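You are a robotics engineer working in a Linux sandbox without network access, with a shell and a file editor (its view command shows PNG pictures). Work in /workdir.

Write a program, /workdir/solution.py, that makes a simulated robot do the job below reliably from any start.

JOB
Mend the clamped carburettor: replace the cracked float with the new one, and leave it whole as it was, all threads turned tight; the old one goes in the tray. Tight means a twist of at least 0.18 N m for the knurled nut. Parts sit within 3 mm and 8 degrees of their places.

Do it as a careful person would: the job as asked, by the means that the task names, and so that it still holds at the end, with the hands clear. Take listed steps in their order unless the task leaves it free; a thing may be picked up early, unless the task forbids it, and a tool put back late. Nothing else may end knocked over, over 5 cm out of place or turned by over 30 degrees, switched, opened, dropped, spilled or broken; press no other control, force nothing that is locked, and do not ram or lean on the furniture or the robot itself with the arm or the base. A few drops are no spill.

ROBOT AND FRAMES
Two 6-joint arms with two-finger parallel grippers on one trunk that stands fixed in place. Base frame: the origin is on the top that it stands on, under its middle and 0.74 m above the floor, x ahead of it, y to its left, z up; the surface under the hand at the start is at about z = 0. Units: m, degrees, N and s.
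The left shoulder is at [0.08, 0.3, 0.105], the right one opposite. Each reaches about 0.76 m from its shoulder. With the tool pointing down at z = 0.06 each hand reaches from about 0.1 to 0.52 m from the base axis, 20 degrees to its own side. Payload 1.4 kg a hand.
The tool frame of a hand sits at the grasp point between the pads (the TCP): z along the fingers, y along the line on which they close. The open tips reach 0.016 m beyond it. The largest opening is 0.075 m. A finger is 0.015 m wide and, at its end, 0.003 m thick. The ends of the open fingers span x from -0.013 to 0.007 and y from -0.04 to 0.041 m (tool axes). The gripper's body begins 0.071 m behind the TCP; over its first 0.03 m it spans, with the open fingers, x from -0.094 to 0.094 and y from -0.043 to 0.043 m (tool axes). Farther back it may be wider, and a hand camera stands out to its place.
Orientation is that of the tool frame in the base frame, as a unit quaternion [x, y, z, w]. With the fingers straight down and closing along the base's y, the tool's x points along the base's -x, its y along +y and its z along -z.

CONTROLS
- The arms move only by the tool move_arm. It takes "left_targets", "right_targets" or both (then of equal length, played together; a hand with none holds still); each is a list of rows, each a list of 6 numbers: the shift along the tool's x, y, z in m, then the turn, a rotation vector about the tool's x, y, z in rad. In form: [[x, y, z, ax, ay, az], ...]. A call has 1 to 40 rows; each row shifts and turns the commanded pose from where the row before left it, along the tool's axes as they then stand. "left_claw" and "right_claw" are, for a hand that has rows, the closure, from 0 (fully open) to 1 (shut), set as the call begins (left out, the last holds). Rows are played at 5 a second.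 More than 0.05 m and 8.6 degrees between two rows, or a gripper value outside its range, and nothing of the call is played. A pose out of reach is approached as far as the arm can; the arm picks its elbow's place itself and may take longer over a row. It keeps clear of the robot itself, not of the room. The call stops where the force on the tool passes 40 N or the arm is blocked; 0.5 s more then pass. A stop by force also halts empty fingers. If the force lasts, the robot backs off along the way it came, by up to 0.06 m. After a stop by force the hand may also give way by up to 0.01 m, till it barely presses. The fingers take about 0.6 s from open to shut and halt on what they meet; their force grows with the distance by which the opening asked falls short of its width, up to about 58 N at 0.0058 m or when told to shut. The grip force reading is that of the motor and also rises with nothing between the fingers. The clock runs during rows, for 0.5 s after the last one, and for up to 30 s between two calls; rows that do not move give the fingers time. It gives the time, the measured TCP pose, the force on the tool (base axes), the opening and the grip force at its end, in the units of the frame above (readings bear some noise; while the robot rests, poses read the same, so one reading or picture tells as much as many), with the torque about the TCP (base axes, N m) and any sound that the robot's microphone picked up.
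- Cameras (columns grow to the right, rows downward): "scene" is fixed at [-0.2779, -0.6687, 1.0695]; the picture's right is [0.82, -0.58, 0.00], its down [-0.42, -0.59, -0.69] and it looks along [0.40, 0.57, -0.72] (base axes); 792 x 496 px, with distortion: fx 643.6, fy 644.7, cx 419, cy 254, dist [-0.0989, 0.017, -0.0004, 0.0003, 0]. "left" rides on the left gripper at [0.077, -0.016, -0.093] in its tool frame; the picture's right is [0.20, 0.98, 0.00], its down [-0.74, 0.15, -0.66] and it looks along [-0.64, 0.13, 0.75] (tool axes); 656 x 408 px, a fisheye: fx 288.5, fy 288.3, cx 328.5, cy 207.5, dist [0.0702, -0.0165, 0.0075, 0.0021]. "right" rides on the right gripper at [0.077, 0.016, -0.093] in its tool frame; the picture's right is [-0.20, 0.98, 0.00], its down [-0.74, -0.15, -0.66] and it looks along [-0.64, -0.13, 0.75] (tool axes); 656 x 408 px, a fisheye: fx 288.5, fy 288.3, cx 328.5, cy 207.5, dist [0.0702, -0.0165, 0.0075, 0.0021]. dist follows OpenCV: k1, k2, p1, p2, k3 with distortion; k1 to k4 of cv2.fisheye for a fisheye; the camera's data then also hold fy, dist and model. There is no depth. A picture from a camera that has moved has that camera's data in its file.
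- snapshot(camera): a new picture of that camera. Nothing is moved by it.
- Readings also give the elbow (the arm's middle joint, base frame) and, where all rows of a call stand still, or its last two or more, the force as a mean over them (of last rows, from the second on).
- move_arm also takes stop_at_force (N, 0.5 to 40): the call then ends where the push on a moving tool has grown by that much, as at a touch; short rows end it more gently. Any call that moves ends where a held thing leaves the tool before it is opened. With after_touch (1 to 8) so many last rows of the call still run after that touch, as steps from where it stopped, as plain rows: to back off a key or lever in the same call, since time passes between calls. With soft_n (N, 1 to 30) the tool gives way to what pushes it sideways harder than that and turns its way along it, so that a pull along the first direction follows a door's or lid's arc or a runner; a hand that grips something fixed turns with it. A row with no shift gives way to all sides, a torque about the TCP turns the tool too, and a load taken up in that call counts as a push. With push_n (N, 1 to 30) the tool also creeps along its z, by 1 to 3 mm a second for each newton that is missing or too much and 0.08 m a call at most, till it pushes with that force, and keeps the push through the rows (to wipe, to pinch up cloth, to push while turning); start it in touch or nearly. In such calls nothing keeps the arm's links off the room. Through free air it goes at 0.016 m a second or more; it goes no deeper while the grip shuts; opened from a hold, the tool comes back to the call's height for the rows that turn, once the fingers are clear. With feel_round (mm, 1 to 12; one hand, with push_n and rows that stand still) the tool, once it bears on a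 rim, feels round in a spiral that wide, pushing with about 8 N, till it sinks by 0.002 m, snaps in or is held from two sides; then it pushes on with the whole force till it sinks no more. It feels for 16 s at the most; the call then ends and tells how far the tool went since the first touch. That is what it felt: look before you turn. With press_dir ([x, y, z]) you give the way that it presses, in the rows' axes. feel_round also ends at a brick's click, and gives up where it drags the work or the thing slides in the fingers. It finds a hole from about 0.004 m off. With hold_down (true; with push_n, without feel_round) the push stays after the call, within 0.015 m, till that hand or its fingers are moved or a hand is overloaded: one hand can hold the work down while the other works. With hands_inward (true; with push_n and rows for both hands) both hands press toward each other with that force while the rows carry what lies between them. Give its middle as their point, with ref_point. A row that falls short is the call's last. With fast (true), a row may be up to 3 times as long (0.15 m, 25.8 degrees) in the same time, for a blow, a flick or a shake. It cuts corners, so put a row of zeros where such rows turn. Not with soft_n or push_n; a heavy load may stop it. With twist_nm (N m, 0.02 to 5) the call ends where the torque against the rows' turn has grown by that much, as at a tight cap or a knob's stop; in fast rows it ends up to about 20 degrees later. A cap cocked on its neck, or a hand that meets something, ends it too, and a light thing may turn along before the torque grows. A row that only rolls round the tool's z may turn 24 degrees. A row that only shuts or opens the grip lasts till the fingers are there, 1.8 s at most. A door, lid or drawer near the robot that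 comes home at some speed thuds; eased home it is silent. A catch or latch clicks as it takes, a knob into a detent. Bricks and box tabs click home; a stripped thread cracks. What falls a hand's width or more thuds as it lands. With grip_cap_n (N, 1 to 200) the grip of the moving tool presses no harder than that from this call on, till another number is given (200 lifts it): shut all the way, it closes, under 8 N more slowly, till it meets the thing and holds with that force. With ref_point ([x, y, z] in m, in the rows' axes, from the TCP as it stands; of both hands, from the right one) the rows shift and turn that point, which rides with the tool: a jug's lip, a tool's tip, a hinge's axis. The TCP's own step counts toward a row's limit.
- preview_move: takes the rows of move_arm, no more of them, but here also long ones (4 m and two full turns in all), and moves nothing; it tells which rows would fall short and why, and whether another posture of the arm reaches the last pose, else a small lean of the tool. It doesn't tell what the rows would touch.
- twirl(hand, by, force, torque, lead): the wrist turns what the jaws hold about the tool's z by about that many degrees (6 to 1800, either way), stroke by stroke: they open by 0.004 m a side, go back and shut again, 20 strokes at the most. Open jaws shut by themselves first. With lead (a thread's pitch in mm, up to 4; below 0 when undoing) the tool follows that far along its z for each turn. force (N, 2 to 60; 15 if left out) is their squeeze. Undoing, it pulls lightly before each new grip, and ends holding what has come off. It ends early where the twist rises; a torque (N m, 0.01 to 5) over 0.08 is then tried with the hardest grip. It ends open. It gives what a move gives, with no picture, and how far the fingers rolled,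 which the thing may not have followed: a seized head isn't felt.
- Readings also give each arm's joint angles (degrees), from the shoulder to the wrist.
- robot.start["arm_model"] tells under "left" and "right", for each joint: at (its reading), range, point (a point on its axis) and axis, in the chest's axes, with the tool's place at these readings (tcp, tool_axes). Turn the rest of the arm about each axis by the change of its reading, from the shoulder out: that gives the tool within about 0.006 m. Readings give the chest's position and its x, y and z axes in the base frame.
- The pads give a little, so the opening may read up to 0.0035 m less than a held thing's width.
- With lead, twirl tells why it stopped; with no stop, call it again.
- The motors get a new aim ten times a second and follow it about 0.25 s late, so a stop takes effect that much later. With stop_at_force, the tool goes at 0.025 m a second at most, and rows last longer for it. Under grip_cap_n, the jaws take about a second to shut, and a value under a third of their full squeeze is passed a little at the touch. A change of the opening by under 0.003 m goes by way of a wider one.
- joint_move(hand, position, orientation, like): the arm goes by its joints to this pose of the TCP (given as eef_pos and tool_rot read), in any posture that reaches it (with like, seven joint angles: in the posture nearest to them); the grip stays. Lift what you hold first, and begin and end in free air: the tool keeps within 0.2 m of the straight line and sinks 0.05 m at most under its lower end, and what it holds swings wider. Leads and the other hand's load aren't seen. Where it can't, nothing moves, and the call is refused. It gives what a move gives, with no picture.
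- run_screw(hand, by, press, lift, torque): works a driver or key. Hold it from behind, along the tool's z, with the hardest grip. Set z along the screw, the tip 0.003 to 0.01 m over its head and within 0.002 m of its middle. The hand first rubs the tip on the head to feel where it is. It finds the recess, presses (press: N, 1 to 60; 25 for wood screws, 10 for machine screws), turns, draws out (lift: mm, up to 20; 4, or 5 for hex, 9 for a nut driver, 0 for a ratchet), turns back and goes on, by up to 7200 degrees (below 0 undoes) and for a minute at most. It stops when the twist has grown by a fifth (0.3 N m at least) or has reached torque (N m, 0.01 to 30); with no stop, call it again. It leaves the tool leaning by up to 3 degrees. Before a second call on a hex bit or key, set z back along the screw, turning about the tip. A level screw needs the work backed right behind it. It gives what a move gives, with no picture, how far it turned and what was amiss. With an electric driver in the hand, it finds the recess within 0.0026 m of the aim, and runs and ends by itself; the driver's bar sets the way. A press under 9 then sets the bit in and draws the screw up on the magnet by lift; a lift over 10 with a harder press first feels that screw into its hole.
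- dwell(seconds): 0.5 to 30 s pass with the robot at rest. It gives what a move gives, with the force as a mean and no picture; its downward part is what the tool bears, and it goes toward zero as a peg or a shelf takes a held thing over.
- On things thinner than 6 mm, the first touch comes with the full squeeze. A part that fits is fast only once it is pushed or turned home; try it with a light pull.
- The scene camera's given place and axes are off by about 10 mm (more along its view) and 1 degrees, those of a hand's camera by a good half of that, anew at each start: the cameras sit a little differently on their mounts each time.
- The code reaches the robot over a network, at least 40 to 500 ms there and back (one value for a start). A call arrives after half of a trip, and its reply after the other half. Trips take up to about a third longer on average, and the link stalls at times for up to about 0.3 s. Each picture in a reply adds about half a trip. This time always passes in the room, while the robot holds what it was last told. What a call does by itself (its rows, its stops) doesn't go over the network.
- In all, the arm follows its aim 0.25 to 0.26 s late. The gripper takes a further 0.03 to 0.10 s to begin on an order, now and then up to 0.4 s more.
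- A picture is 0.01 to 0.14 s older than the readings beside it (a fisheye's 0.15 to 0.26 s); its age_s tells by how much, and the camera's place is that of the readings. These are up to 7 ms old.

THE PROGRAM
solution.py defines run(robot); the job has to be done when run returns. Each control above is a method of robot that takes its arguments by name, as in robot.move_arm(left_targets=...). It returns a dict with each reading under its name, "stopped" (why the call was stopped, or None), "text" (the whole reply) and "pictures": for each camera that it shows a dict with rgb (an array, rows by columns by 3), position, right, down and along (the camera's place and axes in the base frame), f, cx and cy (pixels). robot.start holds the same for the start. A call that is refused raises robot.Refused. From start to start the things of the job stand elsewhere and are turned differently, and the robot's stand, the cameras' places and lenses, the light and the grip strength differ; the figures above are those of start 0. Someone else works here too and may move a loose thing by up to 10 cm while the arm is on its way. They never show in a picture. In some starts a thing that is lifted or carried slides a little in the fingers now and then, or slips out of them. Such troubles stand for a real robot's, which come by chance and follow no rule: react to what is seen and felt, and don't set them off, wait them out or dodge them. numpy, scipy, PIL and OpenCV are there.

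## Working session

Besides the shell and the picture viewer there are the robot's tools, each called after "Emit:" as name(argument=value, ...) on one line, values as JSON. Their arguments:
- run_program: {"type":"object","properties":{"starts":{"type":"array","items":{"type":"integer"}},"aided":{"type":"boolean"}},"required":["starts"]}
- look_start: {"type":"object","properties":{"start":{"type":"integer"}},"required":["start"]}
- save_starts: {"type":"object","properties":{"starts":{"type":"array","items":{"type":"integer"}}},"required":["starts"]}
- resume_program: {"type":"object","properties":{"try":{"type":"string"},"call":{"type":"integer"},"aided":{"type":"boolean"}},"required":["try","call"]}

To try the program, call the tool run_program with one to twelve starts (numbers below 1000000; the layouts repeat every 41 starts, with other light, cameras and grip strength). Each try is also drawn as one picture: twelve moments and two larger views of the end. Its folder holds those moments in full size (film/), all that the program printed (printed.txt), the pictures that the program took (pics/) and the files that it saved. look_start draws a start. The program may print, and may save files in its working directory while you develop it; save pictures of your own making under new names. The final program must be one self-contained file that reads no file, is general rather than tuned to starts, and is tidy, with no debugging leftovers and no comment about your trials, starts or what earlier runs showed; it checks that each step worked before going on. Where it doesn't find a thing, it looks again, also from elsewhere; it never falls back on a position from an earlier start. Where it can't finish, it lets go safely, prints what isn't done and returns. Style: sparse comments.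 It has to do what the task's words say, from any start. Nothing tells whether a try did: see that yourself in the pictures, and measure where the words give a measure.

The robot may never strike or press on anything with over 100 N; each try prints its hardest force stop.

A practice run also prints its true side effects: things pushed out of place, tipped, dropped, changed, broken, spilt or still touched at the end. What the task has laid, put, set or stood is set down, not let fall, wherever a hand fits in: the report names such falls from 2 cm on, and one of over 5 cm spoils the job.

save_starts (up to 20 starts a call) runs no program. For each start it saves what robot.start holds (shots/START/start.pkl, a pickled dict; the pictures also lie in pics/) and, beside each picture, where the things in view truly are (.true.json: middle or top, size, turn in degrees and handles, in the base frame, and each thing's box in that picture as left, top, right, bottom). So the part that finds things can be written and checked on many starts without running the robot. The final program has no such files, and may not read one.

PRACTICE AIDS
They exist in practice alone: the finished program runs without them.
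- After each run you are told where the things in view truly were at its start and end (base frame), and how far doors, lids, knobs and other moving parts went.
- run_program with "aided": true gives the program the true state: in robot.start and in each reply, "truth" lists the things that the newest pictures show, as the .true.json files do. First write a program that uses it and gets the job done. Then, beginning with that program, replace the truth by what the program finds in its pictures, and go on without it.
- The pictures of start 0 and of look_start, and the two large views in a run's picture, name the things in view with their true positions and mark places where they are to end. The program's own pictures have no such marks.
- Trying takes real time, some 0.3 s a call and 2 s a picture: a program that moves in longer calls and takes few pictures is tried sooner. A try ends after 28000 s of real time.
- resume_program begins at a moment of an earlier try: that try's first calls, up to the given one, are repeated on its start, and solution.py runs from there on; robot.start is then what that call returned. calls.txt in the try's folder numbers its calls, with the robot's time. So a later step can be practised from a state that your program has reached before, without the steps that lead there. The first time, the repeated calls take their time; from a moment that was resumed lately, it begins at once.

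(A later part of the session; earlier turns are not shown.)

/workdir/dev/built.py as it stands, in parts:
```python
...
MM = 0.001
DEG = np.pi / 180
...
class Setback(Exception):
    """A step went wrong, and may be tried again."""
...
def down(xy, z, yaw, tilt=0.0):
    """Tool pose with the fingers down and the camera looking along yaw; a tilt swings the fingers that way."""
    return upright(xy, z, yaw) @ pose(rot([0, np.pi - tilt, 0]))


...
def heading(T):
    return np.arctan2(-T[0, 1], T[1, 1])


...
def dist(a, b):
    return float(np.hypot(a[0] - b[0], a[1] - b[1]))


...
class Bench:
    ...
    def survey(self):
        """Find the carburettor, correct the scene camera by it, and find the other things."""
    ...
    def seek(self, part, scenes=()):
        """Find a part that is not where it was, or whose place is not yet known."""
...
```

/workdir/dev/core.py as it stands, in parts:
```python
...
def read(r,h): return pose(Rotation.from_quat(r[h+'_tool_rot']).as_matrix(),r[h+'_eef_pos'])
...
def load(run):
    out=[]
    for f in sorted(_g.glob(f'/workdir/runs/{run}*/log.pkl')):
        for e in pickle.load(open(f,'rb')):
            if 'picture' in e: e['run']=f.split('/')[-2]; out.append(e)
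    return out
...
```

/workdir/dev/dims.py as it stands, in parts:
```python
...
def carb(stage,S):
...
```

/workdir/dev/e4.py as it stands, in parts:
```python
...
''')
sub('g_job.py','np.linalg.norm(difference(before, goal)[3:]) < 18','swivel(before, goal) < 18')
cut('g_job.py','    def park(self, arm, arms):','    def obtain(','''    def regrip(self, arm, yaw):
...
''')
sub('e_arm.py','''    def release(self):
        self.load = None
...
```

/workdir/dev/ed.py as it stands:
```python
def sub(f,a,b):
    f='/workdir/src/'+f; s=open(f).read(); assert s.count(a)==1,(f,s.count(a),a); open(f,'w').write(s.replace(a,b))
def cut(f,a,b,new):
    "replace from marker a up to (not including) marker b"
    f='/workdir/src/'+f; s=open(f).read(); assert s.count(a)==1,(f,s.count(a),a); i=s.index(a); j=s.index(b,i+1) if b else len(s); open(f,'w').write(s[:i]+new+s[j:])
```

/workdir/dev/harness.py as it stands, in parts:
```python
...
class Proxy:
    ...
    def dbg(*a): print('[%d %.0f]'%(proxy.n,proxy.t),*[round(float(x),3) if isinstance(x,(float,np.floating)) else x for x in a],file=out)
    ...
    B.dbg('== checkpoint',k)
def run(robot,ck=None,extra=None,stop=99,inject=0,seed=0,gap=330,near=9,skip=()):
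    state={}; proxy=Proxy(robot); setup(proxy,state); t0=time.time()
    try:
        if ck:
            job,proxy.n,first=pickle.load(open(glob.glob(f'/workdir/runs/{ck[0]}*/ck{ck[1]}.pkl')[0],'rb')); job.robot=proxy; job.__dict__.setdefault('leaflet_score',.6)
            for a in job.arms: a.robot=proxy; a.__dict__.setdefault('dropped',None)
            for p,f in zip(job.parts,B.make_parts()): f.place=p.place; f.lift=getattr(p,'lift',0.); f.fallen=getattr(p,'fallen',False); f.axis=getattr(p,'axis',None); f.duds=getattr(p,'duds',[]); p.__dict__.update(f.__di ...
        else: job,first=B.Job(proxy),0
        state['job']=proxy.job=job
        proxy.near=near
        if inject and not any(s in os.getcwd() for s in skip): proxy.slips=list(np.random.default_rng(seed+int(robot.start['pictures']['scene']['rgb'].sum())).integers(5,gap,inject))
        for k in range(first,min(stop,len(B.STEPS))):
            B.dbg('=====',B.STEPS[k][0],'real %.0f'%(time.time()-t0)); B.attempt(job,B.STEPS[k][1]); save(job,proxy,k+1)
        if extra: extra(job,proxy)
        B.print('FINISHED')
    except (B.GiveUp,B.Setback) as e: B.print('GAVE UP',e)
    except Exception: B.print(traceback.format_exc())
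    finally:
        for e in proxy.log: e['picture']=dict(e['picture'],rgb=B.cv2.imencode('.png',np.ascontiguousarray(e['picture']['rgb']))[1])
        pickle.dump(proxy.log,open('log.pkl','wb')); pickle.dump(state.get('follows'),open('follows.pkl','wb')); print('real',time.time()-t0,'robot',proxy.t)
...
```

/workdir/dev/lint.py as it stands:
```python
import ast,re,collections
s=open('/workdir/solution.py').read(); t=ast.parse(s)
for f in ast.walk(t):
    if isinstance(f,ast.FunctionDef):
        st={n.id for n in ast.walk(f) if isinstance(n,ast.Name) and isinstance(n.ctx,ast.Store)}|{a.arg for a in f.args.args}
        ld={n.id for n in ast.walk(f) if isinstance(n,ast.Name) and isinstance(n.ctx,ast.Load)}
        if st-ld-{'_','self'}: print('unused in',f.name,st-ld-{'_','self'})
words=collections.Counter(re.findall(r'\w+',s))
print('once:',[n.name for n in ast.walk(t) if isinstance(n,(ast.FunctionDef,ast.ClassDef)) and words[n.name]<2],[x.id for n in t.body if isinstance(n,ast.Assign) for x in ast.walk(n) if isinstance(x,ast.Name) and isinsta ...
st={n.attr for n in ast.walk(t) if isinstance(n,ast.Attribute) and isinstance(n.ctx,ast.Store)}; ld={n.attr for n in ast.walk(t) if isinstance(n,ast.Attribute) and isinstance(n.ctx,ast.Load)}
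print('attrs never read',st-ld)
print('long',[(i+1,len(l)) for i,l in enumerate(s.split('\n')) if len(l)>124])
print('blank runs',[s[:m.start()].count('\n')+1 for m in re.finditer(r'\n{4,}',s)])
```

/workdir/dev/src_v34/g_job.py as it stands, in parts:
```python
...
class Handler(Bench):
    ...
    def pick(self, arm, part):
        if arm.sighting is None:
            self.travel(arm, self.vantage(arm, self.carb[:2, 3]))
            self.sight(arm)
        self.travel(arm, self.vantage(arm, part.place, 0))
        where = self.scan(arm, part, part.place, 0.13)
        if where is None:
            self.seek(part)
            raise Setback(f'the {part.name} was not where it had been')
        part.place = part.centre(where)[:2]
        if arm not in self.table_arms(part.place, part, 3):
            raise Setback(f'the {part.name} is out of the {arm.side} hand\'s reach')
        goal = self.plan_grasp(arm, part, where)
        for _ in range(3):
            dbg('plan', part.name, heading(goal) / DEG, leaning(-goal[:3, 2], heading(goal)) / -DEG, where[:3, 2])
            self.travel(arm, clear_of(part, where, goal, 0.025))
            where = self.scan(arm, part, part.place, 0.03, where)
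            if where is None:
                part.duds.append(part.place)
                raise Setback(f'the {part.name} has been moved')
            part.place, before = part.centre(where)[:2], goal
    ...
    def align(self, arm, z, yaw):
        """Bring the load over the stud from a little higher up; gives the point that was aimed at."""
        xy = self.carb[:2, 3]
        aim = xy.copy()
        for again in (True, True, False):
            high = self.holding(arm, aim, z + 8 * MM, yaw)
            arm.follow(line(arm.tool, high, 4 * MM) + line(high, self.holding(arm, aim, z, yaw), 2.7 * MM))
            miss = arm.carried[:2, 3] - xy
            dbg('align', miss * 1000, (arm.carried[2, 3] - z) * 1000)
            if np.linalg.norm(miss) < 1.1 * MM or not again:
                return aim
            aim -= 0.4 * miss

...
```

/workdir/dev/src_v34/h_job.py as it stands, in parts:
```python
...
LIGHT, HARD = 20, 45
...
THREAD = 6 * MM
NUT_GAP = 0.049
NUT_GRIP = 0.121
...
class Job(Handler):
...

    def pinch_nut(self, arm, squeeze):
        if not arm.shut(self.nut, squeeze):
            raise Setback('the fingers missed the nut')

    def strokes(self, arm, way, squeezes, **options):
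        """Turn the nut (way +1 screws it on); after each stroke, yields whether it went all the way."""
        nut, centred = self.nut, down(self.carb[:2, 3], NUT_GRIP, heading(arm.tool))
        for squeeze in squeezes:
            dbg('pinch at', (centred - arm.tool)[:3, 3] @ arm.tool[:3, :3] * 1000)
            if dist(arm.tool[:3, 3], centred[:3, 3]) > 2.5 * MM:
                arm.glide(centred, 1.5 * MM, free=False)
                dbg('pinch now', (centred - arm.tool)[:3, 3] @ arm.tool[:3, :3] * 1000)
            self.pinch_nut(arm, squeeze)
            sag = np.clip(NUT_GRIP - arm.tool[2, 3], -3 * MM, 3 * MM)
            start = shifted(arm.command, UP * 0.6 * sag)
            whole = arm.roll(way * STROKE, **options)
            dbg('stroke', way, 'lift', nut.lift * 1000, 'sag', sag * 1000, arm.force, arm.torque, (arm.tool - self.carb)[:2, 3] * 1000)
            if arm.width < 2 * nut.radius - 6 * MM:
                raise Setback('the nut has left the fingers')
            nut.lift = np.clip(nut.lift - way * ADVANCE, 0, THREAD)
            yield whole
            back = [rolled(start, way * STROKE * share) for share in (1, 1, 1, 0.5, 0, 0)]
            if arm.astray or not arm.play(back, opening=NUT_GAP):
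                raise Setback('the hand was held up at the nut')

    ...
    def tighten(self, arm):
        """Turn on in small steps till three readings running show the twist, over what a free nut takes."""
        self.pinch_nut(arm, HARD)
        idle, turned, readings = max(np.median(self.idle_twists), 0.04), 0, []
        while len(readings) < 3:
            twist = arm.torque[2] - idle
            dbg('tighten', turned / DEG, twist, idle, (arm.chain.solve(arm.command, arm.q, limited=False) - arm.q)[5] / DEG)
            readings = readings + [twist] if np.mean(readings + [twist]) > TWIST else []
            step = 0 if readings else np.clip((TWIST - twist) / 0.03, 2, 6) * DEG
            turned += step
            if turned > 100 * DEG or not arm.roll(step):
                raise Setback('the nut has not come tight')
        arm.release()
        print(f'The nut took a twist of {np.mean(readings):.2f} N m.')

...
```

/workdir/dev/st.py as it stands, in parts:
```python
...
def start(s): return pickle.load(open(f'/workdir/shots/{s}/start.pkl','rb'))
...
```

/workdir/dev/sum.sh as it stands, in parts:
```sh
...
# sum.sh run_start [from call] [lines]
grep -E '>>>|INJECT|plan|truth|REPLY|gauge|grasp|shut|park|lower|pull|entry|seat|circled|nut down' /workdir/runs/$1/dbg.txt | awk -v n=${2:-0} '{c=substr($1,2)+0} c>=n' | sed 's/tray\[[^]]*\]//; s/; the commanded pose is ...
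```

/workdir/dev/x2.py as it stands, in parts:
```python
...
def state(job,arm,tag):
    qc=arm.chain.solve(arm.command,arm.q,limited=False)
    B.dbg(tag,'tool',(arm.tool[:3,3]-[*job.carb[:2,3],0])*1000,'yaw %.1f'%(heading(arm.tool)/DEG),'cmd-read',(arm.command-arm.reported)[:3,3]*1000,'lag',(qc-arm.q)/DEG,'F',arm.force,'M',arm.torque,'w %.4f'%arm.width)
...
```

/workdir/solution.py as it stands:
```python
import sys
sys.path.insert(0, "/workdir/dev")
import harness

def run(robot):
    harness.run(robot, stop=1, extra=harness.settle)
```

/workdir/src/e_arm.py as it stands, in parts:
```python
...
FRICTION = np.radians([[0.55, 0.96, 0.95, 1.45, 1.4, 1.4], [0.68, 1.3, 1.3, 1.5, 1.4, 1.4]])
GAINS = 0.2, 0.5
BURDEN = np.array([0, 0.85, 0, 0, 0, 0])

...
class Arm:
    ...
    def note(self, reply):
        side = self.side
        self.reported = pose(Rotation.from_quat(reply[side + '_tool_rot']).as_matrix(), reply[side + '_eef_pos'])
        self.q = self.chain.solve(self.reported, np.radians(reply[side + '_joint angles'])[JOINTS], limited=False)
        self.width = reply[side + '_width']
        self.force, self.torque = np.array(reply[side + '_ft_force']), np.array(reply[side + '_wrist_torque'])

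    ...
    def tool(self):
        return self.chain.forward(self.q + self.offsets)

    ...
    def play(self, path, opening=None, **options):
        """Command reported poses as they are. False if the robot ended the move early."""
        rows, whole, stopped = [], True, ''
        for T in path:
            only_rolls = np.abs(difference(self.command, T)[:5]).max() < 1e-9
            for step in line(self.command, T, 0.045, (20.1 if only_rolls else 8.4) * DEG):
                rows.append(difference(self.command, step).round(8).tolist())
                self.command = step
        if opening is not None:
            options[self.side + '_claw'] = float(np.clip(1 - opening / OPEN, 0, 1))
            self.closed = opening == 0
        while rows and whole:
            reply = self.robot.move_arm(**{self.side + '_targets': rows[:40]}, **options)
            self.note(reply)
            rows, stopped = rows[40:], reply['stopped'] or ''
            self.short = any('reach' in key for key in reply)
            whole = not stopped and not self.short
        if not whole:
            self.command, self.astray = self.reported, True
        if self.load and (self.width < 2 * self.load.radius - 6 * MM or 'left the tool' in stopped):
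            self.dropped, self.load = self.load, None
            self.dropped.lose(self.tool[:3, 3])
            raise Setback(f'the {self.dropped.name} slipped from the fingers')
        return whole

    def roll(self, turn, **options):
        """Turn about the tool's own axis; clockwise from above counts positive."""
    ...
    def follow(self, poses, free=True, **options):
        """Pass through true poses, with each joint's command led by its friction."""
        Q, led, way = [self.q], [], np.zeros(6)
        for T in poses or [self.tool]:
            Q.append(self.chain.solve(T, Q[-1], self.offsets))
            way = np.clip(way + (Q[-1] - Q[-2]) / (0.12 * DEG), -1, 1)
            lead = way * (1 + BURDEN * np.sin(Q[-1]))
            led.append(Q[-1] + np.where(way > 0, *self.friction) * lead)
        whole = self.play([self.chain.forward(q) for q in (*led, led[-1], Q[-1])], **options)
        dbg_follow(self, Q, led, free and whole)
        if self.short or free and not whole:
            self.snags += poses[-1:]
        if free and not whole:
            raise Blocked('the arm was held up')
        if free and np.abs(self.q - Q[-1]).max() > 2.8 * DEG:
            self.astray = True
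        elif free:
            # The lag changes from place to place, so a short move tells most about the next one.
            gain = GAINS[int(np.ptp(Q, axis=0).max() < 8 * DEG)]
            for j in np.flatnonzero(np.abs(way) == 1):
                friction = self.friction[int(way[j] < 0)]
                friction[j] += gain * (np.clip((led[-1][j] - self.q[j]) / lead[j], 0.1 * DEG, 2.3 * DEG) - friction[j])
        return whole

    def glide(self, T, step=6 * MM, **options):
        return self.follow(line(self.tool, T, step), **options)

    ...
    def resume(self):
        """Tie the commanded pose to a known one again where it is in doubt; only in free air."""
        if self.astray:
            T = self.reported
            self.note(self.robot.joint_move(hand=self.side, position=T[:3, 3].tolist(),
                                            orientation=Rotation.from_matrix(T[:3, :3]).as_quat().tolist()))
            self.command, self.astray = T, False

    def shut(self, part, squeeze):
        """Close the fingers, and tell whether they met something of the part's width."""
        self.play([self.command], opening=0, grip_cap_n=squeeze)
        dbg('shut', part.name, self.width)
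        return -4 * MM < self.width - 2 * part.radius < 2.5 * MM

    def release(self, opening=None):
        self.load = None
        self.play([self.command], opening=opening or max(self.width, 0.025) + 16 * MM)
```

Emit:
run_program(starts=[92,99,88,91], aided=true)

```text
start 92: the program ran to its end; ended at 396 s after 196 calls; force stops 0; side effects: none; picture: runs/044_start92/film.png
truly, at the start (base frame, m): clamped carburettor middle [0.232, 0.008, 0.053], turned -48.0 degrees; new float middle [0.246, 0.175, 0.011], turned -38.0 degrees; float cup middle [0.232, 0.008, 0.083], turned -48.0 degrees; knurled nut middle [0.232, 0.008, 0.107], turned -48.0 degrees; scrap top [0.185, -0.18, 0.004], turned -115.0 degrees; choke knob middle [0.448, -0.318, 0.054], slid to 0.0 (shut 0.0, open 0.013); pilot jet middle [0.495, -0.315, 0.083], turned -70.0 degrees; idle screw middle [0.483, -0.352, 0.079], turned to 180.0 degrees (shut 0.0, open 540.0); throttle lever middle [0.47, -0.343, 0.047], turned to -0.0 degrees (shut 0.0, open 75.0); stripped carburettor middle [0.493, -0.308, 0.046], turned -70.0 degrees; oily cotton waste middle [0.367, -0.234, 0.016]; carburettor leaflet middle [0.426, 0.242, 0.133], turned -91.0 degrees; bowl screw middle [0.51, -0.189, 0.003], turned 72.0 degrees; bowl screw middle [0.56, -0.237, 0.003], turned 9.0 degrees; twin float middle [0.554, -0.201, 0.009], turned -67.0 degrees; pebble middle [0.212, 0.447, 0.002], turned -40.0 degrees
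truly, at the end (base frame, m): clamped carburettor middle [0.232, 0.008, 0.053], turned -48.0 degrees; new float middle [0.246, 0.175, 0.011], turned -38.0 degrees; float cup middle [0.232, 0.008, 0.083], turned -48.0 degrees; knurled nut middle [0.232, 0.008, 0.107], turned -48.0 degrees; scrap top [0.185, -0.18, 0.004], turned -115.0 degrees; big screwdriver middle [0.307, -0.461, 0.013], turned 33.0 degrees; tray middle [0.185, -0.18, 0.012], turned -115.0 degrees; carburettor leaflet middle [0.426, 0.242, 0.133], turned -91.0 degrees; oily cotton waste middle [0.367, -0.234, 0.016]; choke knob middle [0.448, -0.318, 0.054], slid to 0.0 (shut 0.0, open 0.013); throttle lever middle [0.47, -0.343, 0.047], turned to -0.0 degrees (shut 0.0, open 75.0); idle screw middle [0.483, -0.352, 0.079], turned to 180.0 degrees (shut 0.0, open 540.0); pilot jet middle [0.495, -0.315, 0.083], turned -70.0 degrees; stripped carburettor middle [0.493, -0.308, 0.046], turned -70.0 degrees; plunger nut middle [0.528, -0.164, 0.006], turned -125.0 degrees; bowl screw middle [0.51, -0.189, 0.003], turned 72.0 degrees
truly, parts that move: choke knob slides from 0 (shut) to 13 (open) mm: 0 at the start, 0 to 0 on the way, 0 at the end; idle screw turns from 0 (shut) to 540 (open) degrees: 180 at the start, 180 to 180 on the way, 180 at the end; throttle lever turns from 0 (shut) to 75 (open) degrees: -0 at the start, -0 to -0 on the way, -0 at the end
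old q1 19 lateral rms [0.83 0.66 0.94] best of 3 <1.1: 12 z rms [2.14 2.23 1.73] friction [[0.6, 1.3, 1.2, 1.6], [0.6, 1.4, 1.0, 1.7]]
n50 q1 19 lateral rms [1.1  1.09 1.03] best of 3 <1.1: 12 z rms [1.07 1.28 0.9 ] friction [[0.7, 0.9, 1.0, 1.4], [0.7, 1.5, 0.9, 1.6]]
n30 q1 19 lateral rms [1.29 0.83 0.82] best of 3 <1.1: 12 z rms [1.42 1.1  1.01] friction [[0.6, 0.9, 1.1, 1.5], [0.7, 1.5, 0.9, 1.6]]
[196] FINISHED
real 205.66622924804688 robot 395.6

start 99: the program ran to its end; ended at 400 s after 196 calls; force stops 0; side effects: none; picture: runs/044_start99/film.png
truly, at the start (base frame, m): clamped carburettor middle [0.24, -0.012, 0.053], turned -82.0 degrees; new float middle [0.221, 0.247, 0.011], turned 18.0 degrees; float cup middle [0.24, -0.012, 0.083], turned -82.0 degrees; knurled nut middle [0.24, -0.012, 0.107], turned -82.0 degrees; scrap top [0.183, -0.233, 0.004], turned -82.0 degrees; choke knob middle [0.448, -0.318, 0.054], slid to 0.0 (shut 0.0, open 0.013); pilot jet middle [0.495, -0.315, 0.083], turned -70.0 degrees; idle screw middle [0.483, -0.352, 0.079], turned to 180.0 degrees (shut 0.0, open 540.0); throttle lever middle [0.47, -0.343, 0.047], turned to -0.0 degrees (shut 0.0, open 75.0); oily cotton waste middle [0.367, -0.234, 0.016]; stripped carburettor middle [0.493, -0.308, 0.046], turned -70.0 degrees; carburettor leaflet middle [0.433, 0.23, 0.133], turned -86.0 degrees; bowl screw middle [0.51, -0.189, 0.003], turned 72.0 degrees; bowl screw middle [0.56, -0.237, 0.003], turned 9.0 degrees; twin float middle [0.554, -0.201, 0.009], turned -67.0 degrees; pebble middle [0.212, 0.447, 0.002], turned -40.0 degrees
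truly, at the end (base frame, m): clamped carburettor middle [0.24, -0.012, 0.053], turned -82.0 degrees; new float middle [0.221, 0.247, 0.011], turned 18.0 degrees; float cup middle [0.24, -0.012, 0.083], turned -82.0 degrees; knurled nut middle [0.24, -0.012, 0.107], turned -82.0 degrees; scrap top [0.183, -0.233, 0.004], turned -82.0 degrees; pebble middle [0.212, 0.447, 0.002], turned -40.0 degrees; sweet wrapper middle [0.233, 0.459, 0.0], its own corners [[0.211, 0.456, 0.0], [0.249, 0.445, 0.0], [0.255, 0.462, 0.0], [0.216, 0.474, 0.0]], 100% lying open; tray middle [0.183, -0.233, 0.012], turned -82.0 degrees; oily cotton waste middle [0.367, -0.234, 0.016]; carburettor leaflet middle [0.433, 0.23, 0.133], turned -86.0 degrees; fallen leaf middle [0.02, 0.63, 0.002], turned 153.0 degrees; bowl screw middle [0.51, -0.189, 0.003], turned 72.0 degrees; plunger nut middle [0.528, -0.164, 0.006], turned -125.0 degrees; bowl screw middle [0.554, -0.121, 0.003], turned -19.0 degrees; choke knob middle [0.448, -0.318, 0.054], slid to 0.0 (shut 0.0, open 0.013); bowl screw middle [0.559, -0.145, 0.003], turned -69.0 degrees
truly, parts that move: choke knob slides from 0 (shut) to 13 (open) mm: 0 at the start, 0 to 0 on the way, 0 at the end; idle screw turns from 0 (shut) to 540 (open) degrees: 180 at the start, 180 to 180 on the way, 180 at the end; throttle lever turns from 0 (shut) to 75 (open) degrees: -0 at the start, -0 to -0 on the way, -0 at the end
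old q1 21 lateral rms [2.37 1.35 0.89] best of 3 <1.1: 11 z rms [1.94 2.2  1.59] friction [[1.1, 1.4, 0.7, 1.3], [0.4, 1.1, 1.6, 1.5]]
n50 q1 21 lateral rms [1.48 1.01 1.24] best of 3 <1.1: 11 z rms [1.16 1.1  0.85] friction [[1.2, 1.0, 0.3, 1.1], [0.3, 0.9, 1.8, 0.6]]
n30 q1 21 lateral rms [1.2  1.02 1.13] best of 3 <1.1: 12 z rms [0.91 0.86 1.07] friction [[1.2, 1.0, 0.5, 1.0], [0.3, 1.0, 1.8, 0.8]]
[196] FINISHED
real 211.279700756073 robot 400.3

start 88: the program ran to its end; ended at 413 s after 194 calls; force stops 0; side effects: none; picture: runs/044_start88/film.png
truly, at the start (base frame, m): clamped carburettor middle [0.15, 0.038, 0.053], turned -136.0 degrees; new float middle [0.323, 0.087, 0.011], turned 27.0 degrees; float cup middle [0.15, 0.038, 0.083], turned -136.0 degrees; knurled nut middle [0.15, 0.038, 0.107], turned -136.0 degrees; scrap top [0.174, -0.133, 0.004], turned -89.0 degrees; idle screw middle [0.483, -0.252, 0.079], turned to 180.0 degrees (shut 0.0, open 540.0); choke knob middle [0.448, -0.218, 0.054], slid to 0.0 (shut 0.0, open 0.013); throttle lever middle [0.47, -0.243, 0.047], turned to -0.0 degrees (shut 0.0, open 75.0); carburettor leaflet middle [0.412, 0.364, 0.133], turned -101.0 degrees; stripped carburettor middle [0.493, -0.208, 0.046], turned -70.0 degrees; oily cotton waste middle [0.367, -0.134, 0.016]; float pin middle [0.553, -0.324, 0.001], turned -37.0 degrees; jet needle middle [0.57, -0.289, 0.001], turned -44.0 degrees; big screwdriver middle [0.307, -0.361, 0.013], turned 33.0 degrees; fallen leaf middle [0.484, -0.452, 0.001], turned -120.0 degrees; float bowl middle [0.572, -0.396, 0.02], turned -48.0 degrees
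truly, at the end (base frame, m): clamped carburettor middle [0.15, 0.038, 0.053], turned -136.0 degrees; new float middle [0.323, 0.087, 0.011], turned 27.0 degrees; float cup middle [0.15, 0.038, 0.083], turned -136.0 degrees; knurled nut middle [0.15, 0.038, 0.107], turned -136.0 degrees; scrap top [0.174, -0.133, 0.004], turned -89.0 degrees; big screwdriver middle [0.307, -0.361, 0.013], turned 33.0 degrees; tray middle [0.174, -0.133, 0.012], turned -89.0 degrees; oily cotton waste middle [0.367, -0.134, 0.016]; choke knob middle [0.448, -0.218, 0.054], slid to 0.0 (shut 0.0, open 0.013); idle screw middle [0.483, -0.252, 0.079], turned to 180.0 degrees (shut 0.0, open 540.0); throttle lever middle [0.47, -0.243, 0.047], turned to -0.0 degrees (shut 0.0, open 75.0); pilot jet middle [0.495, -0.215, 0.083], turned -70.0 degrees; stripped carburettor middle [0.493, -0.208, 0.046], turned -70.0 degrees; carburettor leaflet middle [0.412, 0.364, 0.133], turned -101.0 degrees; float pin middle [0.553, -0.324, 0.001], turned -37.0 degrees; float bowl middle [0.572, -0.396, 0.02], turned -48.0 degrees
truly, parts that move: idle screw turns from 0 (shut) to 540 (open) degrees: 180 at the start, 180 to 180 on the way, 180 at the end; choke knob slides from 0 (shut) to 13 (open) mm: 0 at the start, 0 to 0 on the way, 0 at the end; throttle lever turns from 0 (shut) to 75 (open) degrees: -0 at the start, -0 to -0 on the way, -0 at the end
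old q1 3 lateral rms [1.63 1.14 0.89] best of 3 <1.1: 9 z rms [3.07 2.82 2.33] friction [[0.9, 1.7, 0.3, 2.2], [0.4, 0.6, 2.1, 0.4]]
n50 q1 3 lateral rms [1.76 1.93 2.03] best of 3 <1.1: 9 z rms [1.73 1.58 1.77] friction [[0.9, 1.5, 0.1, 2.2], [0.2, 0.8, 2.2, 0.1]]
n30 q1 3 lateral rms [1.8  1.26 0.97] best of 3 <1.1: 9 z rms [1.89 1.62 1.8 ] friction [[0.9, 1.5, 0.1, 2.2], [0.2, 0.8, 2.2, 0.2]]
[194] FINISHED
real 212.52297186851501 robot 412.8

start 91: the program ran to its end; ended at 472 s after 198 calls; force stops 0; side effects: none; picture: runs/044_start91/film.png
truly, at the start (base frame, m): clamped carburettor middle [0.245, -0.118, 0.053], turned -111.0 degrees; new float middle [0.247, 0.017, 0.011], turned 33.0 degrees; float cup middle [0.245, -0.118, 0.083], turned -111.0 degrees; knurled nut middle [0.245, -0.118, 0.107], turned -111.0 degrees; scrap top [0.226, -0.334, 0.004], turned -86.0 degrees; oily cotton waste middle [0.367, -0.334, 0.016]; choke knob middle [0.448, -0.418, 0.054], slid to 0.0 (shut 0.0, open 0.013); sweet wrapper middle [0.233, 0.359, 0.0], its own corners [[0.211, 0.356, 0.0], [0.249, 0.345, 0.0], [0.255, 0.362, 0.0], [0.216, 0.374, 0.0]], 100% lying open; pebble middle [0.212, 0.347, 0.002], turned -40.0 degrees; bowl screw middle [0.51, -0.289, 0.003], turned 72.0 degrees; stripped carburettor middle [0.493, -0.408, 0.046], turned -70.0 degrees; plunger nut middle [0.528, -0.264, 0.006], turned -125.0 degrees; throttle lever middle [0.47, -0.443, 0.047], turned to -0.0 degrees (shut 0.0, open 75.0); idle screw middle [0.483, -0.452, 0.079], turned to 180.0 degrees (shut 0.0, open 540.0); twin float middle [0.554, -0.301, 0.009], turned -67.0 degrees; bowl screw middle [0.559, -0.245, 0.003], turned -69.0 degrees
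truly, at the end (base frame, m): clamped carburettor middle [0.245, -0.118, 0.053], turned -111.0 degrees; new float middle [0.247, 0.017, 0.011], turned 33.0 degrees; float cup middle [0.245, -0.118, 0.083], turned -111.0 degrees; knurled nut middle [0.245, -0.118, 0.107], turned -111.0 degrees; scrap top [0.226, -0.334, 0.004], turned -86.0 degrees; pebble middle [0.212, 0.347, 0.002], turned -40.0 degrees; sweet wrapper middle [0.233, 0.359, 0.0], its own corners [[0.211, 0.356, 0.0], [0.249, 0.345, 0.0], [0.255, 0.362, 0.0], [0.216, 0.374, 0.0]], 100% lying open; tray middle [0.226, -0.334, 0.012], turned -86.0 degrees; oily cotton waste middle [0.367, -0.334, 0.016]; carburettor leaflet middle [0.428, 0.122, 0.133], turned -91.0 degrees; bowl screw middle [0.51, -0.289, 0.003], turned 72.0 degrees; plunger nut middle [0.528, -0.264, 0.006], turned -125.0 degrees; bowl screw middle [0.554, -0.221, 0.003], turned -19.0 degrees; choke knob middle [0.448, -0.418, 0.054], slid to 0.0 (shut 0.0, open 0.013); bowl screw middle [0.559, -0.245, 0.003], turned -69.0 degrees; main jet middle [0.578, -0.219, 0.004], turned 4.0 degrees
truly, parts that move: choke knob slides from 0 (shut) to 13 (open) mm: 0 at the start, 0 to 0 on the way, 0 at the end; throttle lever turns from 0 (shut) to 75 (open) degrees: -0 at the start, -0 to -0 on the way, -0 at the end; idle screw turns from 0 (shut) to 540 (open) degrees: 180 at the start, 180 to 180 on the way, 180 at the end
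old q1 3 lateral rms [0.71 0.58 0.45] best of 3 <1.1: 12 z rms [1.75 1.93 1.76] friction [[0.6, 0.8, 0.8, 1.7], [0.5, 1.2, 1.3, 0.8]]
n50 q1 3 lateral rms [0.66 0.46 0.61] best of 3 <1.1: 12 z rms [0.81 0.96 0.95] friction [[0.6, 0.8, 0.8, 1.8], [0.6, 1.5, 1.4, 0.8]]
n30 q1 3 lateral rms [0.81 0.88 0.54] best of 3 <1.1: 12 z rms [0.79 1.07 0.73] friction [[0.6, 0.8, 0.8, 1.8], [0.5, 1.4, 1.5, 0.9]]
[198] FINISHED
real 244.12338590621948 robot 471.7
```

```bash
cd /workdir/dev && cat > u4.py <<'E'
import pickle,sys,numpy as np
np.set_printoptions(precision=2,suppress=True,linewidth=200)
F0=np.array([.62,1.13,1.12,1.5,1.4,1.4])
for r in sys.argv[1:]:
    F=pickle.load(open(f'/workdir/runs/{r}/follows.pkl','rb'))
    side=max(('left','right'),key=lambda s:sum(x['side']==s for x in F)); F=[x for x in F if x['side']==side and x['ok']]
    B=[]
    for x in F:
        Q,led,q=np.degrees(x['Q']),np.degrees(x['led']),np.degrees(x['q']); d=np.sign(Q[-1]-Q[-2]); ok=(np.abs(Q[-1]-Q[-2])>.1)&((Q[-1]-Q[-4:][0])*d>.3)
        f=F0*(1+np.array([0,.85,0,0,0,0])*np.sin(x['Q'][-1]))
        B.append(np.where(ok,q-led[-1]+d*f,np.nan))
    B=np.array(B); print(r,side)
    for k in np.array_split(np.arange(len(B)),8):
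        with np.errstate(all='ignore'): print('  calls %3d-%3d'%(F[k[0]]['n'],F[k[-1]]['n']),np.nanmean(B[k],0),np.isfinite(B[k]).sum(0))
E
python -W ignore u4.py 044_start88 044_start99 044_start91 039_start92; grep REPLY ../runs/044_start88/dbg.txt | head
```

```text
044_start88 left
  calls   2- 33 [ 0.02 -0.09  0.4  -0.06   nan  0.01] [12 11 22 21  0  9]
  calls  34- 56 [ 0.05 -0.04  0.48 -0.17   nan -0.1 ] [10 10 23 23  0 10]
  calls  57- 79 [-0.14 -0.1   0.74 -0.35   nan -0.4 ] [ 6  8 23 23  0  6]
  calls  80-102 [-0.25 -0.15  1.02 -0.69   nan -0.34] [ 8 10 23 23  0  8]
  calls 103-125 [-0.34 -0.26  1.13 -0.84   nan -0.41] [ 9  9 23 23  0  9]
  calls 126-148 [-0.38 -0.21  1.28 -0.87   nan -0.32] [ 9  9 23 23  0  9]
  calls 149-171 [-0.39 -0.51  1.7  -1.08   nan -0.43] [10 10 23 23  0  9]
  calls 172-194 [-0.52 -0.61  2.14 -1.44   nan -0.54] [ 7  8 23 23  0  7]
044_start99 right
  calls   4- 37 [ 0.11  0.02  0.3   0.69  0.1  -0.01] [ 9 23 11  2  2  8]
  calls  38- 60 [-0.08 -0.15  0.65  0.41  0.14  0.06] [ 9 23  9  1  2  9]
  calls  61- 83 [-0.21 -0.08  0.72   nan -0.33 -0.1 ] [10 23 10  0  1 10]
  calls  84-106 [-0.25 -0.18  1.01   nan   nan -0.06] [ 8 23  8  0  0  8]
  calls 107-129 [-0.31 -0.03  0.75   nan   nan -0.05] [10 23 10  0  0 10]
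  calls 130-152 [-0.41  0.03  0.79  0.32   nan  0.07] [ 9 23  9  1  0  9]
  calls 153-174 [-0.54  0.14  0.62 -0.51   nan  0.02] [ 6 22 18  8  0  5]
  calls 175-196 [-0.62  0.06  0.56  0.35   nan -0.15] [ 8 22  8  1  0  8]
044_start91 right
  calls   4- 37 [ 0.1   0.2   0.16 -0.01   nan -0.1 ] [10 12 23 19  0  7]
  calls  38- 60 [ 0.15  0.38 -0.   -0.19   nan  0.2 ] [ 8 10 23 20  0  9]
  calls  61- 83 [ 0.08  0.38  0.1  -0.39   nan  0.18] [ 8  8 23 20  0  8]
  calls  84-106 [ 0.05  0.41  0.21 -0.46   nan  0.13] [10 10 23 20  0 10]
  calls 107-129 [ 0.03  0.32  0.22 -0.52   nan  0.31] [ 9  9 23 23  0  9]
  calls 130-152 [-0.05  0.33  0.18 -0.38   nan  0.1 ] [ 9  9 23 18  0  8]
  calls 153-175 [-0.02  0.28  0.18 -0.3    nan  0.58] [ 5 10 23 20  0  5]
  calls 176-198 [-0.12  0.23  0.37 -0.53   nan  0.16] [ 8  8 23 23  0  8]
039_start92 left
  calls   2- 64 [ 0.15  0.26  0.19 -0.02 -0.19 -0.07] [4 5 6 4 1 4]
  calls  70- 84 [0.21 0.27 0.01 0.09  nan  nan] [3 4 6 6 0 0]
  calls 107-120 [0.03 0.18 0.03 0.26  nan  nan] [1 4 5 4 0 0]
  calls 121-138 [-0.03  0.32 -0.16  0.32   nan   nan] [1 4 6 5 0 0]
  calls 139-155 [ 0.08 -0.03  0.16  0.27   nan -0.35] [1 3 4 4 0 1]
  calls 159-169 [ nan 0.15 0.03 0.34  nan  nan] [0 3 5 6 0 0]
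  calls 176-230 [ 0.03  0.39  0.18 -0.03 -0.22 -0.29] [1 4 5 5 1 4]
  calls 232-259 [-0.03  0.26  0.15  0.1    nan  0.3 ] [3 2 4 4 0 4]
```

```bash
cd /workdir/dev && python - <<'E'
from ed import *
sub('e_arm.py',"GAINS = 0.2, 0.5\n","")
cut('e_arm.py',"            # The lag changes from place to place","        return whole\n\n    def glide",'''            for j in np.flatnonzero(np.abs(way) == 1):
                friction = self.friction[int(way[j] < 0)]
                friction[j] += 0.27 * (np.clip((led[-1][j] - self.q[j]) / lead[j], 0.1 * DEG, 2.3 * DEG) - friction[j])
''')
sub('g_job.py',"aim -= 0.4 * miss","aim -= 0.3 * miss")
sub('h_job.py',"NUT_GAP = 0.049","NUT_GAP = 0.044")
cut('h_job.py',"    def pinch_nut(self","            sag = np.clip",'''    def pinch_nut(self, arm, yaw, squeeze):
        centred = down(self.carb[:2, 3], NUT_GRIP, yaw)
        dbg('pinch at', (centred - arm.tool)[:3, 3] @ arm.tool[:3, :3] * 1000)
        if np.linalg.norm((centred - arm.tool)[:3, 3]) > 3 * MM:
            arm.glide(centred, 1.5 * MM, free=False)
            dbg('pinch now', (centred - arm.tool)[:3, 3] @ arm.tool[:3, :3] * 1000)
        if not arm.shut(self.nut, squeeze):
            raise Setback('the fingers missed the nut')

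    def strokes(self, arm, way, squeezes, **options):
        """Turn the nut (way +1 screws it on); after each stroke, yields whether it went all the way."""
        nut, yaw = self.nut, heading(arm.tool)
        for squeeze in squeezes:
            self.pinch_nut(arm, yaw, squeeze)
''')
sub('h_job.py',"self.pinch_nut(arm, HARD)","self.pinch_nut(arm, heading(arm.tool), HARD)")
sub('g_job.py','''        if where is None:
            self.seek(part)
            raise Setback(f'the {part.name} was not where it had been')
''','''        if where is None:
            before = part.place
            self.seek(part)
            if dist(before, part.place) < 0.025:
                arm.bars.append(part.place)
            raise Setback(f'the {part.name} was not seen where it had been')
''')
s=open('harness.py').read()
s=s.replace("def run(robot,ck=None,","def run(robot,ck=None,again=None,")
s=s.replace("        else: job,first=B.Job(proxy),0\n","""        elif again:
            now=proxy.start; proxy.start=pickle.load(open(f'/workdir/shots/{again[0]}/start.pkl','rb')); job=state['job']=proxy.job=B.Job(proxy); first=again[1]
            P={p.name:p for p in job.parts}; job.mounted=[P[n] for n in again[2]]
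            for a in job.arms: a.note(now); a.command=a.reported; a.astray=True; a.resume(); a.release(.055)
            seek,job.seek=job.seek,lambda *a:None; job.survey(); del job.seek
            for n,(xy,fallen) in again[3].items(): P[n].place=np.array(xy); P[n].fallen=fallen
        else: job,first=B.Job(proxy),0
""")
open('harness.py','w').write(s)
E
./build.sh ', again=(97,6,["new float","cup"],{"nut":((.11,.04),True),"cracked float":((.182,-.215),False)})' ''; sed -n 95,147p ../src/g_job.py
```

```text
    def plan_grasp(self, arm, part, where):
        """The best grasp across a part's round side."""
        axis, options = where[:3, 2], []
        yaws = arm.chain.bearing(part.place) + np.arange(-105, 106, 15) * DEG
        if abs(axis[2]) < 0.95:
            yaws = np.arctan2(axis[1], axis[0]) + np.array([0, np.pi])
        for yaw, tilt, aside in product(yaws, (0, -20 * DEG, 20 * DEG, -TILT, TILT), (0, -8 * MM, 8 * MM)):
            goal = grasp_pose(part, where, yaw, tilt) @ pose(None, [0, aside, 0])
            cost = 5 * (abs(leaning(axis, yaw) + tilt) > SQUARE) + 3 * abs(tilt) / TILT + abs(aside) / (4 * MM)
            cost += 0.5 * (swivel(goal, arm.tool) > 10 * DEG)
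            strain = self.strain(arm, [goal, backed(goal, 0.04)], part)
            if strain < 24:
                options.append((cost + strain, goal))
        for _, goal in sorted(options, key=lambda option: option[0])[:30]:
            above = clear_of(part, where, goal, 0.025)
            if arm.reaches(self.routes(arm, arm.tool, above)[0] + line(above, goal, 0.02)):
                return goal
        arm.bars.append(part.place)
        if min(other.barred(part.place) for other in self.arms) > 1:
            raise GiveUp(f'the {part.name} lies where no hand can get at it')
        raise Setback(f'the {arm.side} hand cannot get at the {part.name}')

    def pick(self, arm, part):
        if arm.sighting is None:
            self.travel(arm, self.vantage(arm, self.carb[:2, 3]))
            self.sight(arm)
        self.travel(arm, self.vantage(arm, part.place, 0))
        where = self.scan(arm, part, part.place, 0.13)
        if where is None:
            before = part.place
            self.seek(part)
            if dist(before, part.place) < 0.025:
                arm.bars.append(part.place)
            raise Setback(f'the {part.name} was not seen where it had been')
        part.place = part.centre(where)[:2]
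        if arm not in self.table_arms(part.place, part, 3):
            raise Setback(f'the {part.name} is out of the {arm.side} hand\'s reach')
        goal = self.plan_grasp(arm, part, where)
        for _ in range(3):
            dbg('plan', part.name, heading(goal) / DEG, leaning(-goal[:3, 2], heading(goal)) / -DEG, where[:3, 2])
            self.travel(arm, clear_of(part, where, goal, 0.025))
            where = self.scan(arm, part, part.place, 0.03, where)
            if where is None:
                part.duds.append(part.place)
                raise Setback(f'the {part.name} has been moved')
            part.place, before = part.centre(where)[:2], goal
            goal = self.plan_grasp(arm, part, where)
            if swivel(before, goal) < 18 * DEG:
                self.grasp(arm, part, where, goal)
                part.fallen = where[2, 2] < 0.95 or abs(arm.pitch) > SQUARE
                if self.on_carb(goal[:3, 3]):
                    arm.glide(shifted(arm.tool, UP * max(HIGH - arm.tool[2, 3], 0.01)), 5 * MM)
```

Emit:
resume_program(try="038_start97", call=176, aided=true)

```text
start 97: the program ran to its end; ended at 806 s after 193 calls; force stops 0; side effects: none; picture: runs/045_start97/film.png
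truly, at the start (base frame, m): clamped carburettor middle [0.223, -0.033, 0.053], turned -62.0 degrees; new float middle [0.244, 0.164, 0.011], turned 21.0 degrees; float cup middle [0.223, -0.033, 0.083], turned -62.0 degrees; knurled nut middle [0.223, -0.033, 0.107], turned -62.0 degrees; scrap top [0.183, -0.216, 0.004], turned -65.0 degrees; choke knob middle [0.448, -0.318, 0.054], slid to 0.0 (shut 0.0, open 0.013); pilot jet middle [0.495, -0.315, 0.083], turned -70.0 degrees; idle screw middle [0.483, -0.352, 0.079], turned to 180.0 degrees (shut 0.0, open 540.0); throttle lever middle [0.47, -0.343, 0.047], turned to -0.0 degrees (shut 0.0, open 75.0); stripped carburettor middle [0.493, -0.308, 0.046], turned -70.0 degrees; oily cotton waste middle [0.367, -0.234, 0.016]; carburettor leaflet middle [0.434, 0.255, 0.133], turned -95.0 degrees; bowl screw middle [0.51, -0.189, 0.003], turned 72.0 degrees; bowl screw middle [0.56, -0.237, 0.003], turned 9.0 degrees; twin float middle [0.554, -0.201, 0.009], turned -67.0 degrees; plunger nut middle [0.528, -0.164, 0.006], turned -125.0 degrees
truly, at the end (base frame, m): clamped carburettor middle [0.223, -0.033, 0.053], turned -62.0 degrees; float cup middle [0.223, -0.033, 0.083], turned -65.0 degrees; knurled nut middle [0.223, -0.033, 0.107], turned -144.0 degrees; cracked float middle [0.182, -0.215, 0.015], turned -29.0 degrees; scrap top [0.183, -0.216, 0.004], turned -65.0 degrees; pebble middle [0.212, 0.447, 0.002], turned -40.0 degrees; sweet wrapper middle [0.233, 0.459, 0.0], its own corners [[0.211, 0.456, 0.0], [0.249, 0.445, 0.0], [0.255, 0.462, 0.0], [0.216, 0.474, 0.0]], 100% lying open; big screwdriver middle [0.307, -0.461, 0.013], turned 33.0 degrees; tray middle [0.183, -0.216, 0.012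], turned -65.0 degrees; oily cotton waste middle [0.367, -0.234, 0.016]; fallen leaf middle [0.02, 0.63, 0.002], turned 153.0 degrees; carburettor leaflet middle [0.434, 0.255, 0.133], turned -95.0 degrees; choke knob middle [0.448, -0.318, 0.054], slid to 0.0 (shut 0.0, open 0.013); throttle lever middle [0.47, -0.343, 0.047], turned to -0.0 degrees (shut 0.0, open 75.0); idle screw middle [0.483, -0.352, 0.079], turned to 180.0 degrees (shut 0.0, open 540.0); pilot jet middle [0.495, -0.315, 0.083], turned -70.0 degrees
truly, parts that move: choke knob slides from 0 (shut) to 13 (open) mm: 0 at the start, 0 to 0 on the way, 0 at the end; idle screw turns from 0 (shut) to 540 (open) degrees: 180 at the start, 180 to 180 on the way, 180 at the end; throttle lever turns from 0 (shut) to 75 (open) degrees: -0 at the start, -0 to -0 on the way, -0 at the end
[19] Trying again: the nut was not seen where it had been.
[30] Trying again: the nut was not seen where it had been.
[188] The nut took a twist of 0.38 N m.
[193] FINISHED
real 1177.3161487579346 robot 805.5
```

```bash
cd /workdir && uptime && grep -E '>>>|plan|truth|REPLY|grasp|shut|park|lower|regrip|pinch|align|nut down|pull' runs/045_start97/dbg.txt | sed 's/tray\[[^]]*\]//; s/crack\[[^]]*\]//; s/float\[[^]]*\]//; s/new\[[^]]*\]//; s/; the commanded pose is now the measured one//' | awk '/truth/{k=$0; sub(/^[^]]*\]/,"",k); if(k==last) next; last=k} {print}' | cut -c1-150 | head -90
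```

```text
 03:20:57 up 14:59,  0 users,  load average: 0.00, 0.01, 0.00
[10 380]   truth   knurl[16, 56, 0]T180  
[19 404]   truth  knurl[16, 56, 0]T180  
[19 404] >>> Trying again: the nut was not seen where it had been.
[30 442] >>> Trying again: the nut was not seen where it had been.
[37 457] REPLY preview_move None {'left hand would fall short': "row 15 (row 15: the arm would meet the robot's body; short by 0.013 m and 0.0 degrees
[38 457] plan nut -129.873 38.0 [-0. -0. -1.]
[42 466] REPLY preview_move None {'left hand would fall short': "row 15, 16 (row 15: the arm would meet the robot's body; short by 0.006 m and 0.0 deg
[43 466] REPLY preview_move None {'left hand would fall short': "row 18, 19, 20, 21, 22 (row 18: the arm would meet the robot's body; short by 0.012 m
[46 474] grasp nut miss [ 0.59 -0.84  2.23] [0.6 0.8 0.3]
[47 476] shut nut 0.025
[48 476] REPLY preview_move None {'left hand would fall short': "row 5, 6, 7 (row 5: the arm would meet the robot's body; short by 0.007 m and 2.0 deg
[49 476] REPLY preview_move None {'left hand would fall short': "row 5, 6, 7 (row 5: the arm would meet the robot's body; short by 0.007 m and 2.0 deg
[50 476] REPLY preview_move None {'left hand would fall short': "row 5, 6, 7 (row 5: the arm would meet the robot's body; short by 0.007 m and 2.0 deg
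[53 484]   truth  knurl[179, 140, 112]T143  
[53 484] park nut [0.18 0.14] pitch 50.995
[56 494] lower -0.009 height 0.532 [-0.5 -0.6  6.9]
[65 515]   truth  knurl[179, 139, 0]T180  
[66 515] plan nut 30.381 0.0 [-0.  0. -1.]
[72 531] grasp nut miss [-0.21 -2.12 -1.7 ] [ 0.9  1.7 -0.8]
[73 533] shut nut 0.025
[77 543]   truth  knurl[250, -417, 131]T178  
[77 543] park nut [ 0.22 -0.42] pitch 179.006
[80 546]   truth  knurl[207, -428, 130]T179  
[80 546] park nut [ 0.22 -0.42] pitch 178.835
[83 556] lower -0.009 height 0.24 [-1.6  1.4  8.3]
[88 564]   truth  knurl[207, -424, 0]T180  
[88 564] regrip nut 180.0 (array([0.93, 1.25, 2.86]), np.float64(0.999977454920807)) [ 0.14 -0.04  3.68] [-0.6 -0.3  0.1]
[89 567] grasp nut miss [ 0.67 -0.59  0.9 ] [-0.7  0.   0.1]
[90 569] shut nut 0.025
[92 571]   truth  knurl[209, -425, 24]T179  
[94 578] lower -0.009 height -0.303 [-0.5 -0.5  6.8]
[99 586]   truth  knurl[214, -430, -4]T90  
[99 586] regrip nut 90.0 (array([ 8.7 , -1.37, -5.18]), np.float64(0.9999886929571247)) [0.14 0.28 2.43] [ 0.5 -0.3  0.4]
[100 590] grasp nut miss [-0.1  -0.94  2.97] [-0.8  0.7  2.7]
[101 592] shut nut 0.025
[103 595]   truth  knurl[218, -431, 21]T90  
[105 602] lower -0.009 height 0.489 [-0.8 -3.1 10.8]
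[111 612]   truth  knurl[204, -432, 0]  
[112 612] plan nut -37.917 0.0 [ 0. -0.  1.]
[118 625] grasp nut miss [ 0.24 -0.21  0.22] [ 0.3 -0.7 -0.1]
[119 627] shut nut 0.025
[123 638]   truth  knurl[214, -31, 123]  
[124 641] align [-0.26  0.81] 0.816
[125 643] nut down [ -0.49   1.94 105.94] [0.  1.3 4.1]
[127 650] pull 0.486 [-1.6  0.1 -8.9]
[132 660]   truth  knurl[223, -33, 105]  
[133 663] pinch at [ 0.16 -0.81 -0.69]
[134 666] shut nut 0.026
[136 673] pinch at [-1.72 -1.7  -1.21]
[137 675] shut nut 0.025
[139 682] pinch at [-0.36 -0.76 -1.33]
[140 685] shut nut 0.026
[142 692] pinch at [ 0.01 -1.19  0.58]
[143 694] shut nut 0.025
[145 701] pinch at [-0.97  1.25  0.03]
[146 703] shut nut 0.025
[148 710] pinch at [ 0.57 -1.44  0.07]
[149 712] shut nut 0.025
[151 720] pinch at [-0.35 -1.69  0.18]
[152 722] shut nut 0.025
[154 729] pinch at [-0.1  -1.13 -0.36]
[155 731] shut nut 0.025
[157 738] pinch at [-0.12 -1.46  0.17]
[158 740] shut nut 0.025
[160 747] pinch at [-0.59 -1.47  0.59]
[161 750] shut nut 0.025
[163 757] pinch at [ 0.37 -0.7   1.18]
[164 759] shut nut 0.025
[165 761] REPLY move_arm stopped in row 3 (right hand): the torque grew by the amount asked {} widths 0.041 0.025
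[171 768]   truth  knurl[223, -33, 99]  
[172 771] pinch at [1.37 1.22 1.06]
[173 773] shut nut 0.025
[188 797] >>> The nut took a twist of 0.38 N m.
[193 806] >>> FINISHED
```

```bash
cd /workdir; cp -r src dev/src_v35; cat dev/final.sh; dev/final.sh; python dev/lint.py; wc solution.py; awk 'length>124' solution.py | wc -l
```

```text
#!/bin/bash
# clean self-contained solution.py
cd /workdir; cat src/[a-z]_*.py | grep -v -E '^\s*dbg(_view|_follow|_held)?\(' > solution.py
python -c "import ast;ast.parse(open('solution.py').read())"; grep -n dbg solution.py; python -m pyflakes solution.py 2>&1 | head -20; wc solution.py
python3.13: No module named pyflakes
 1788 10830 86222 solution.py
once: [] []
attrs never read set()
long []
blank runs []
 1788 10830 86222 solution.py
0
```

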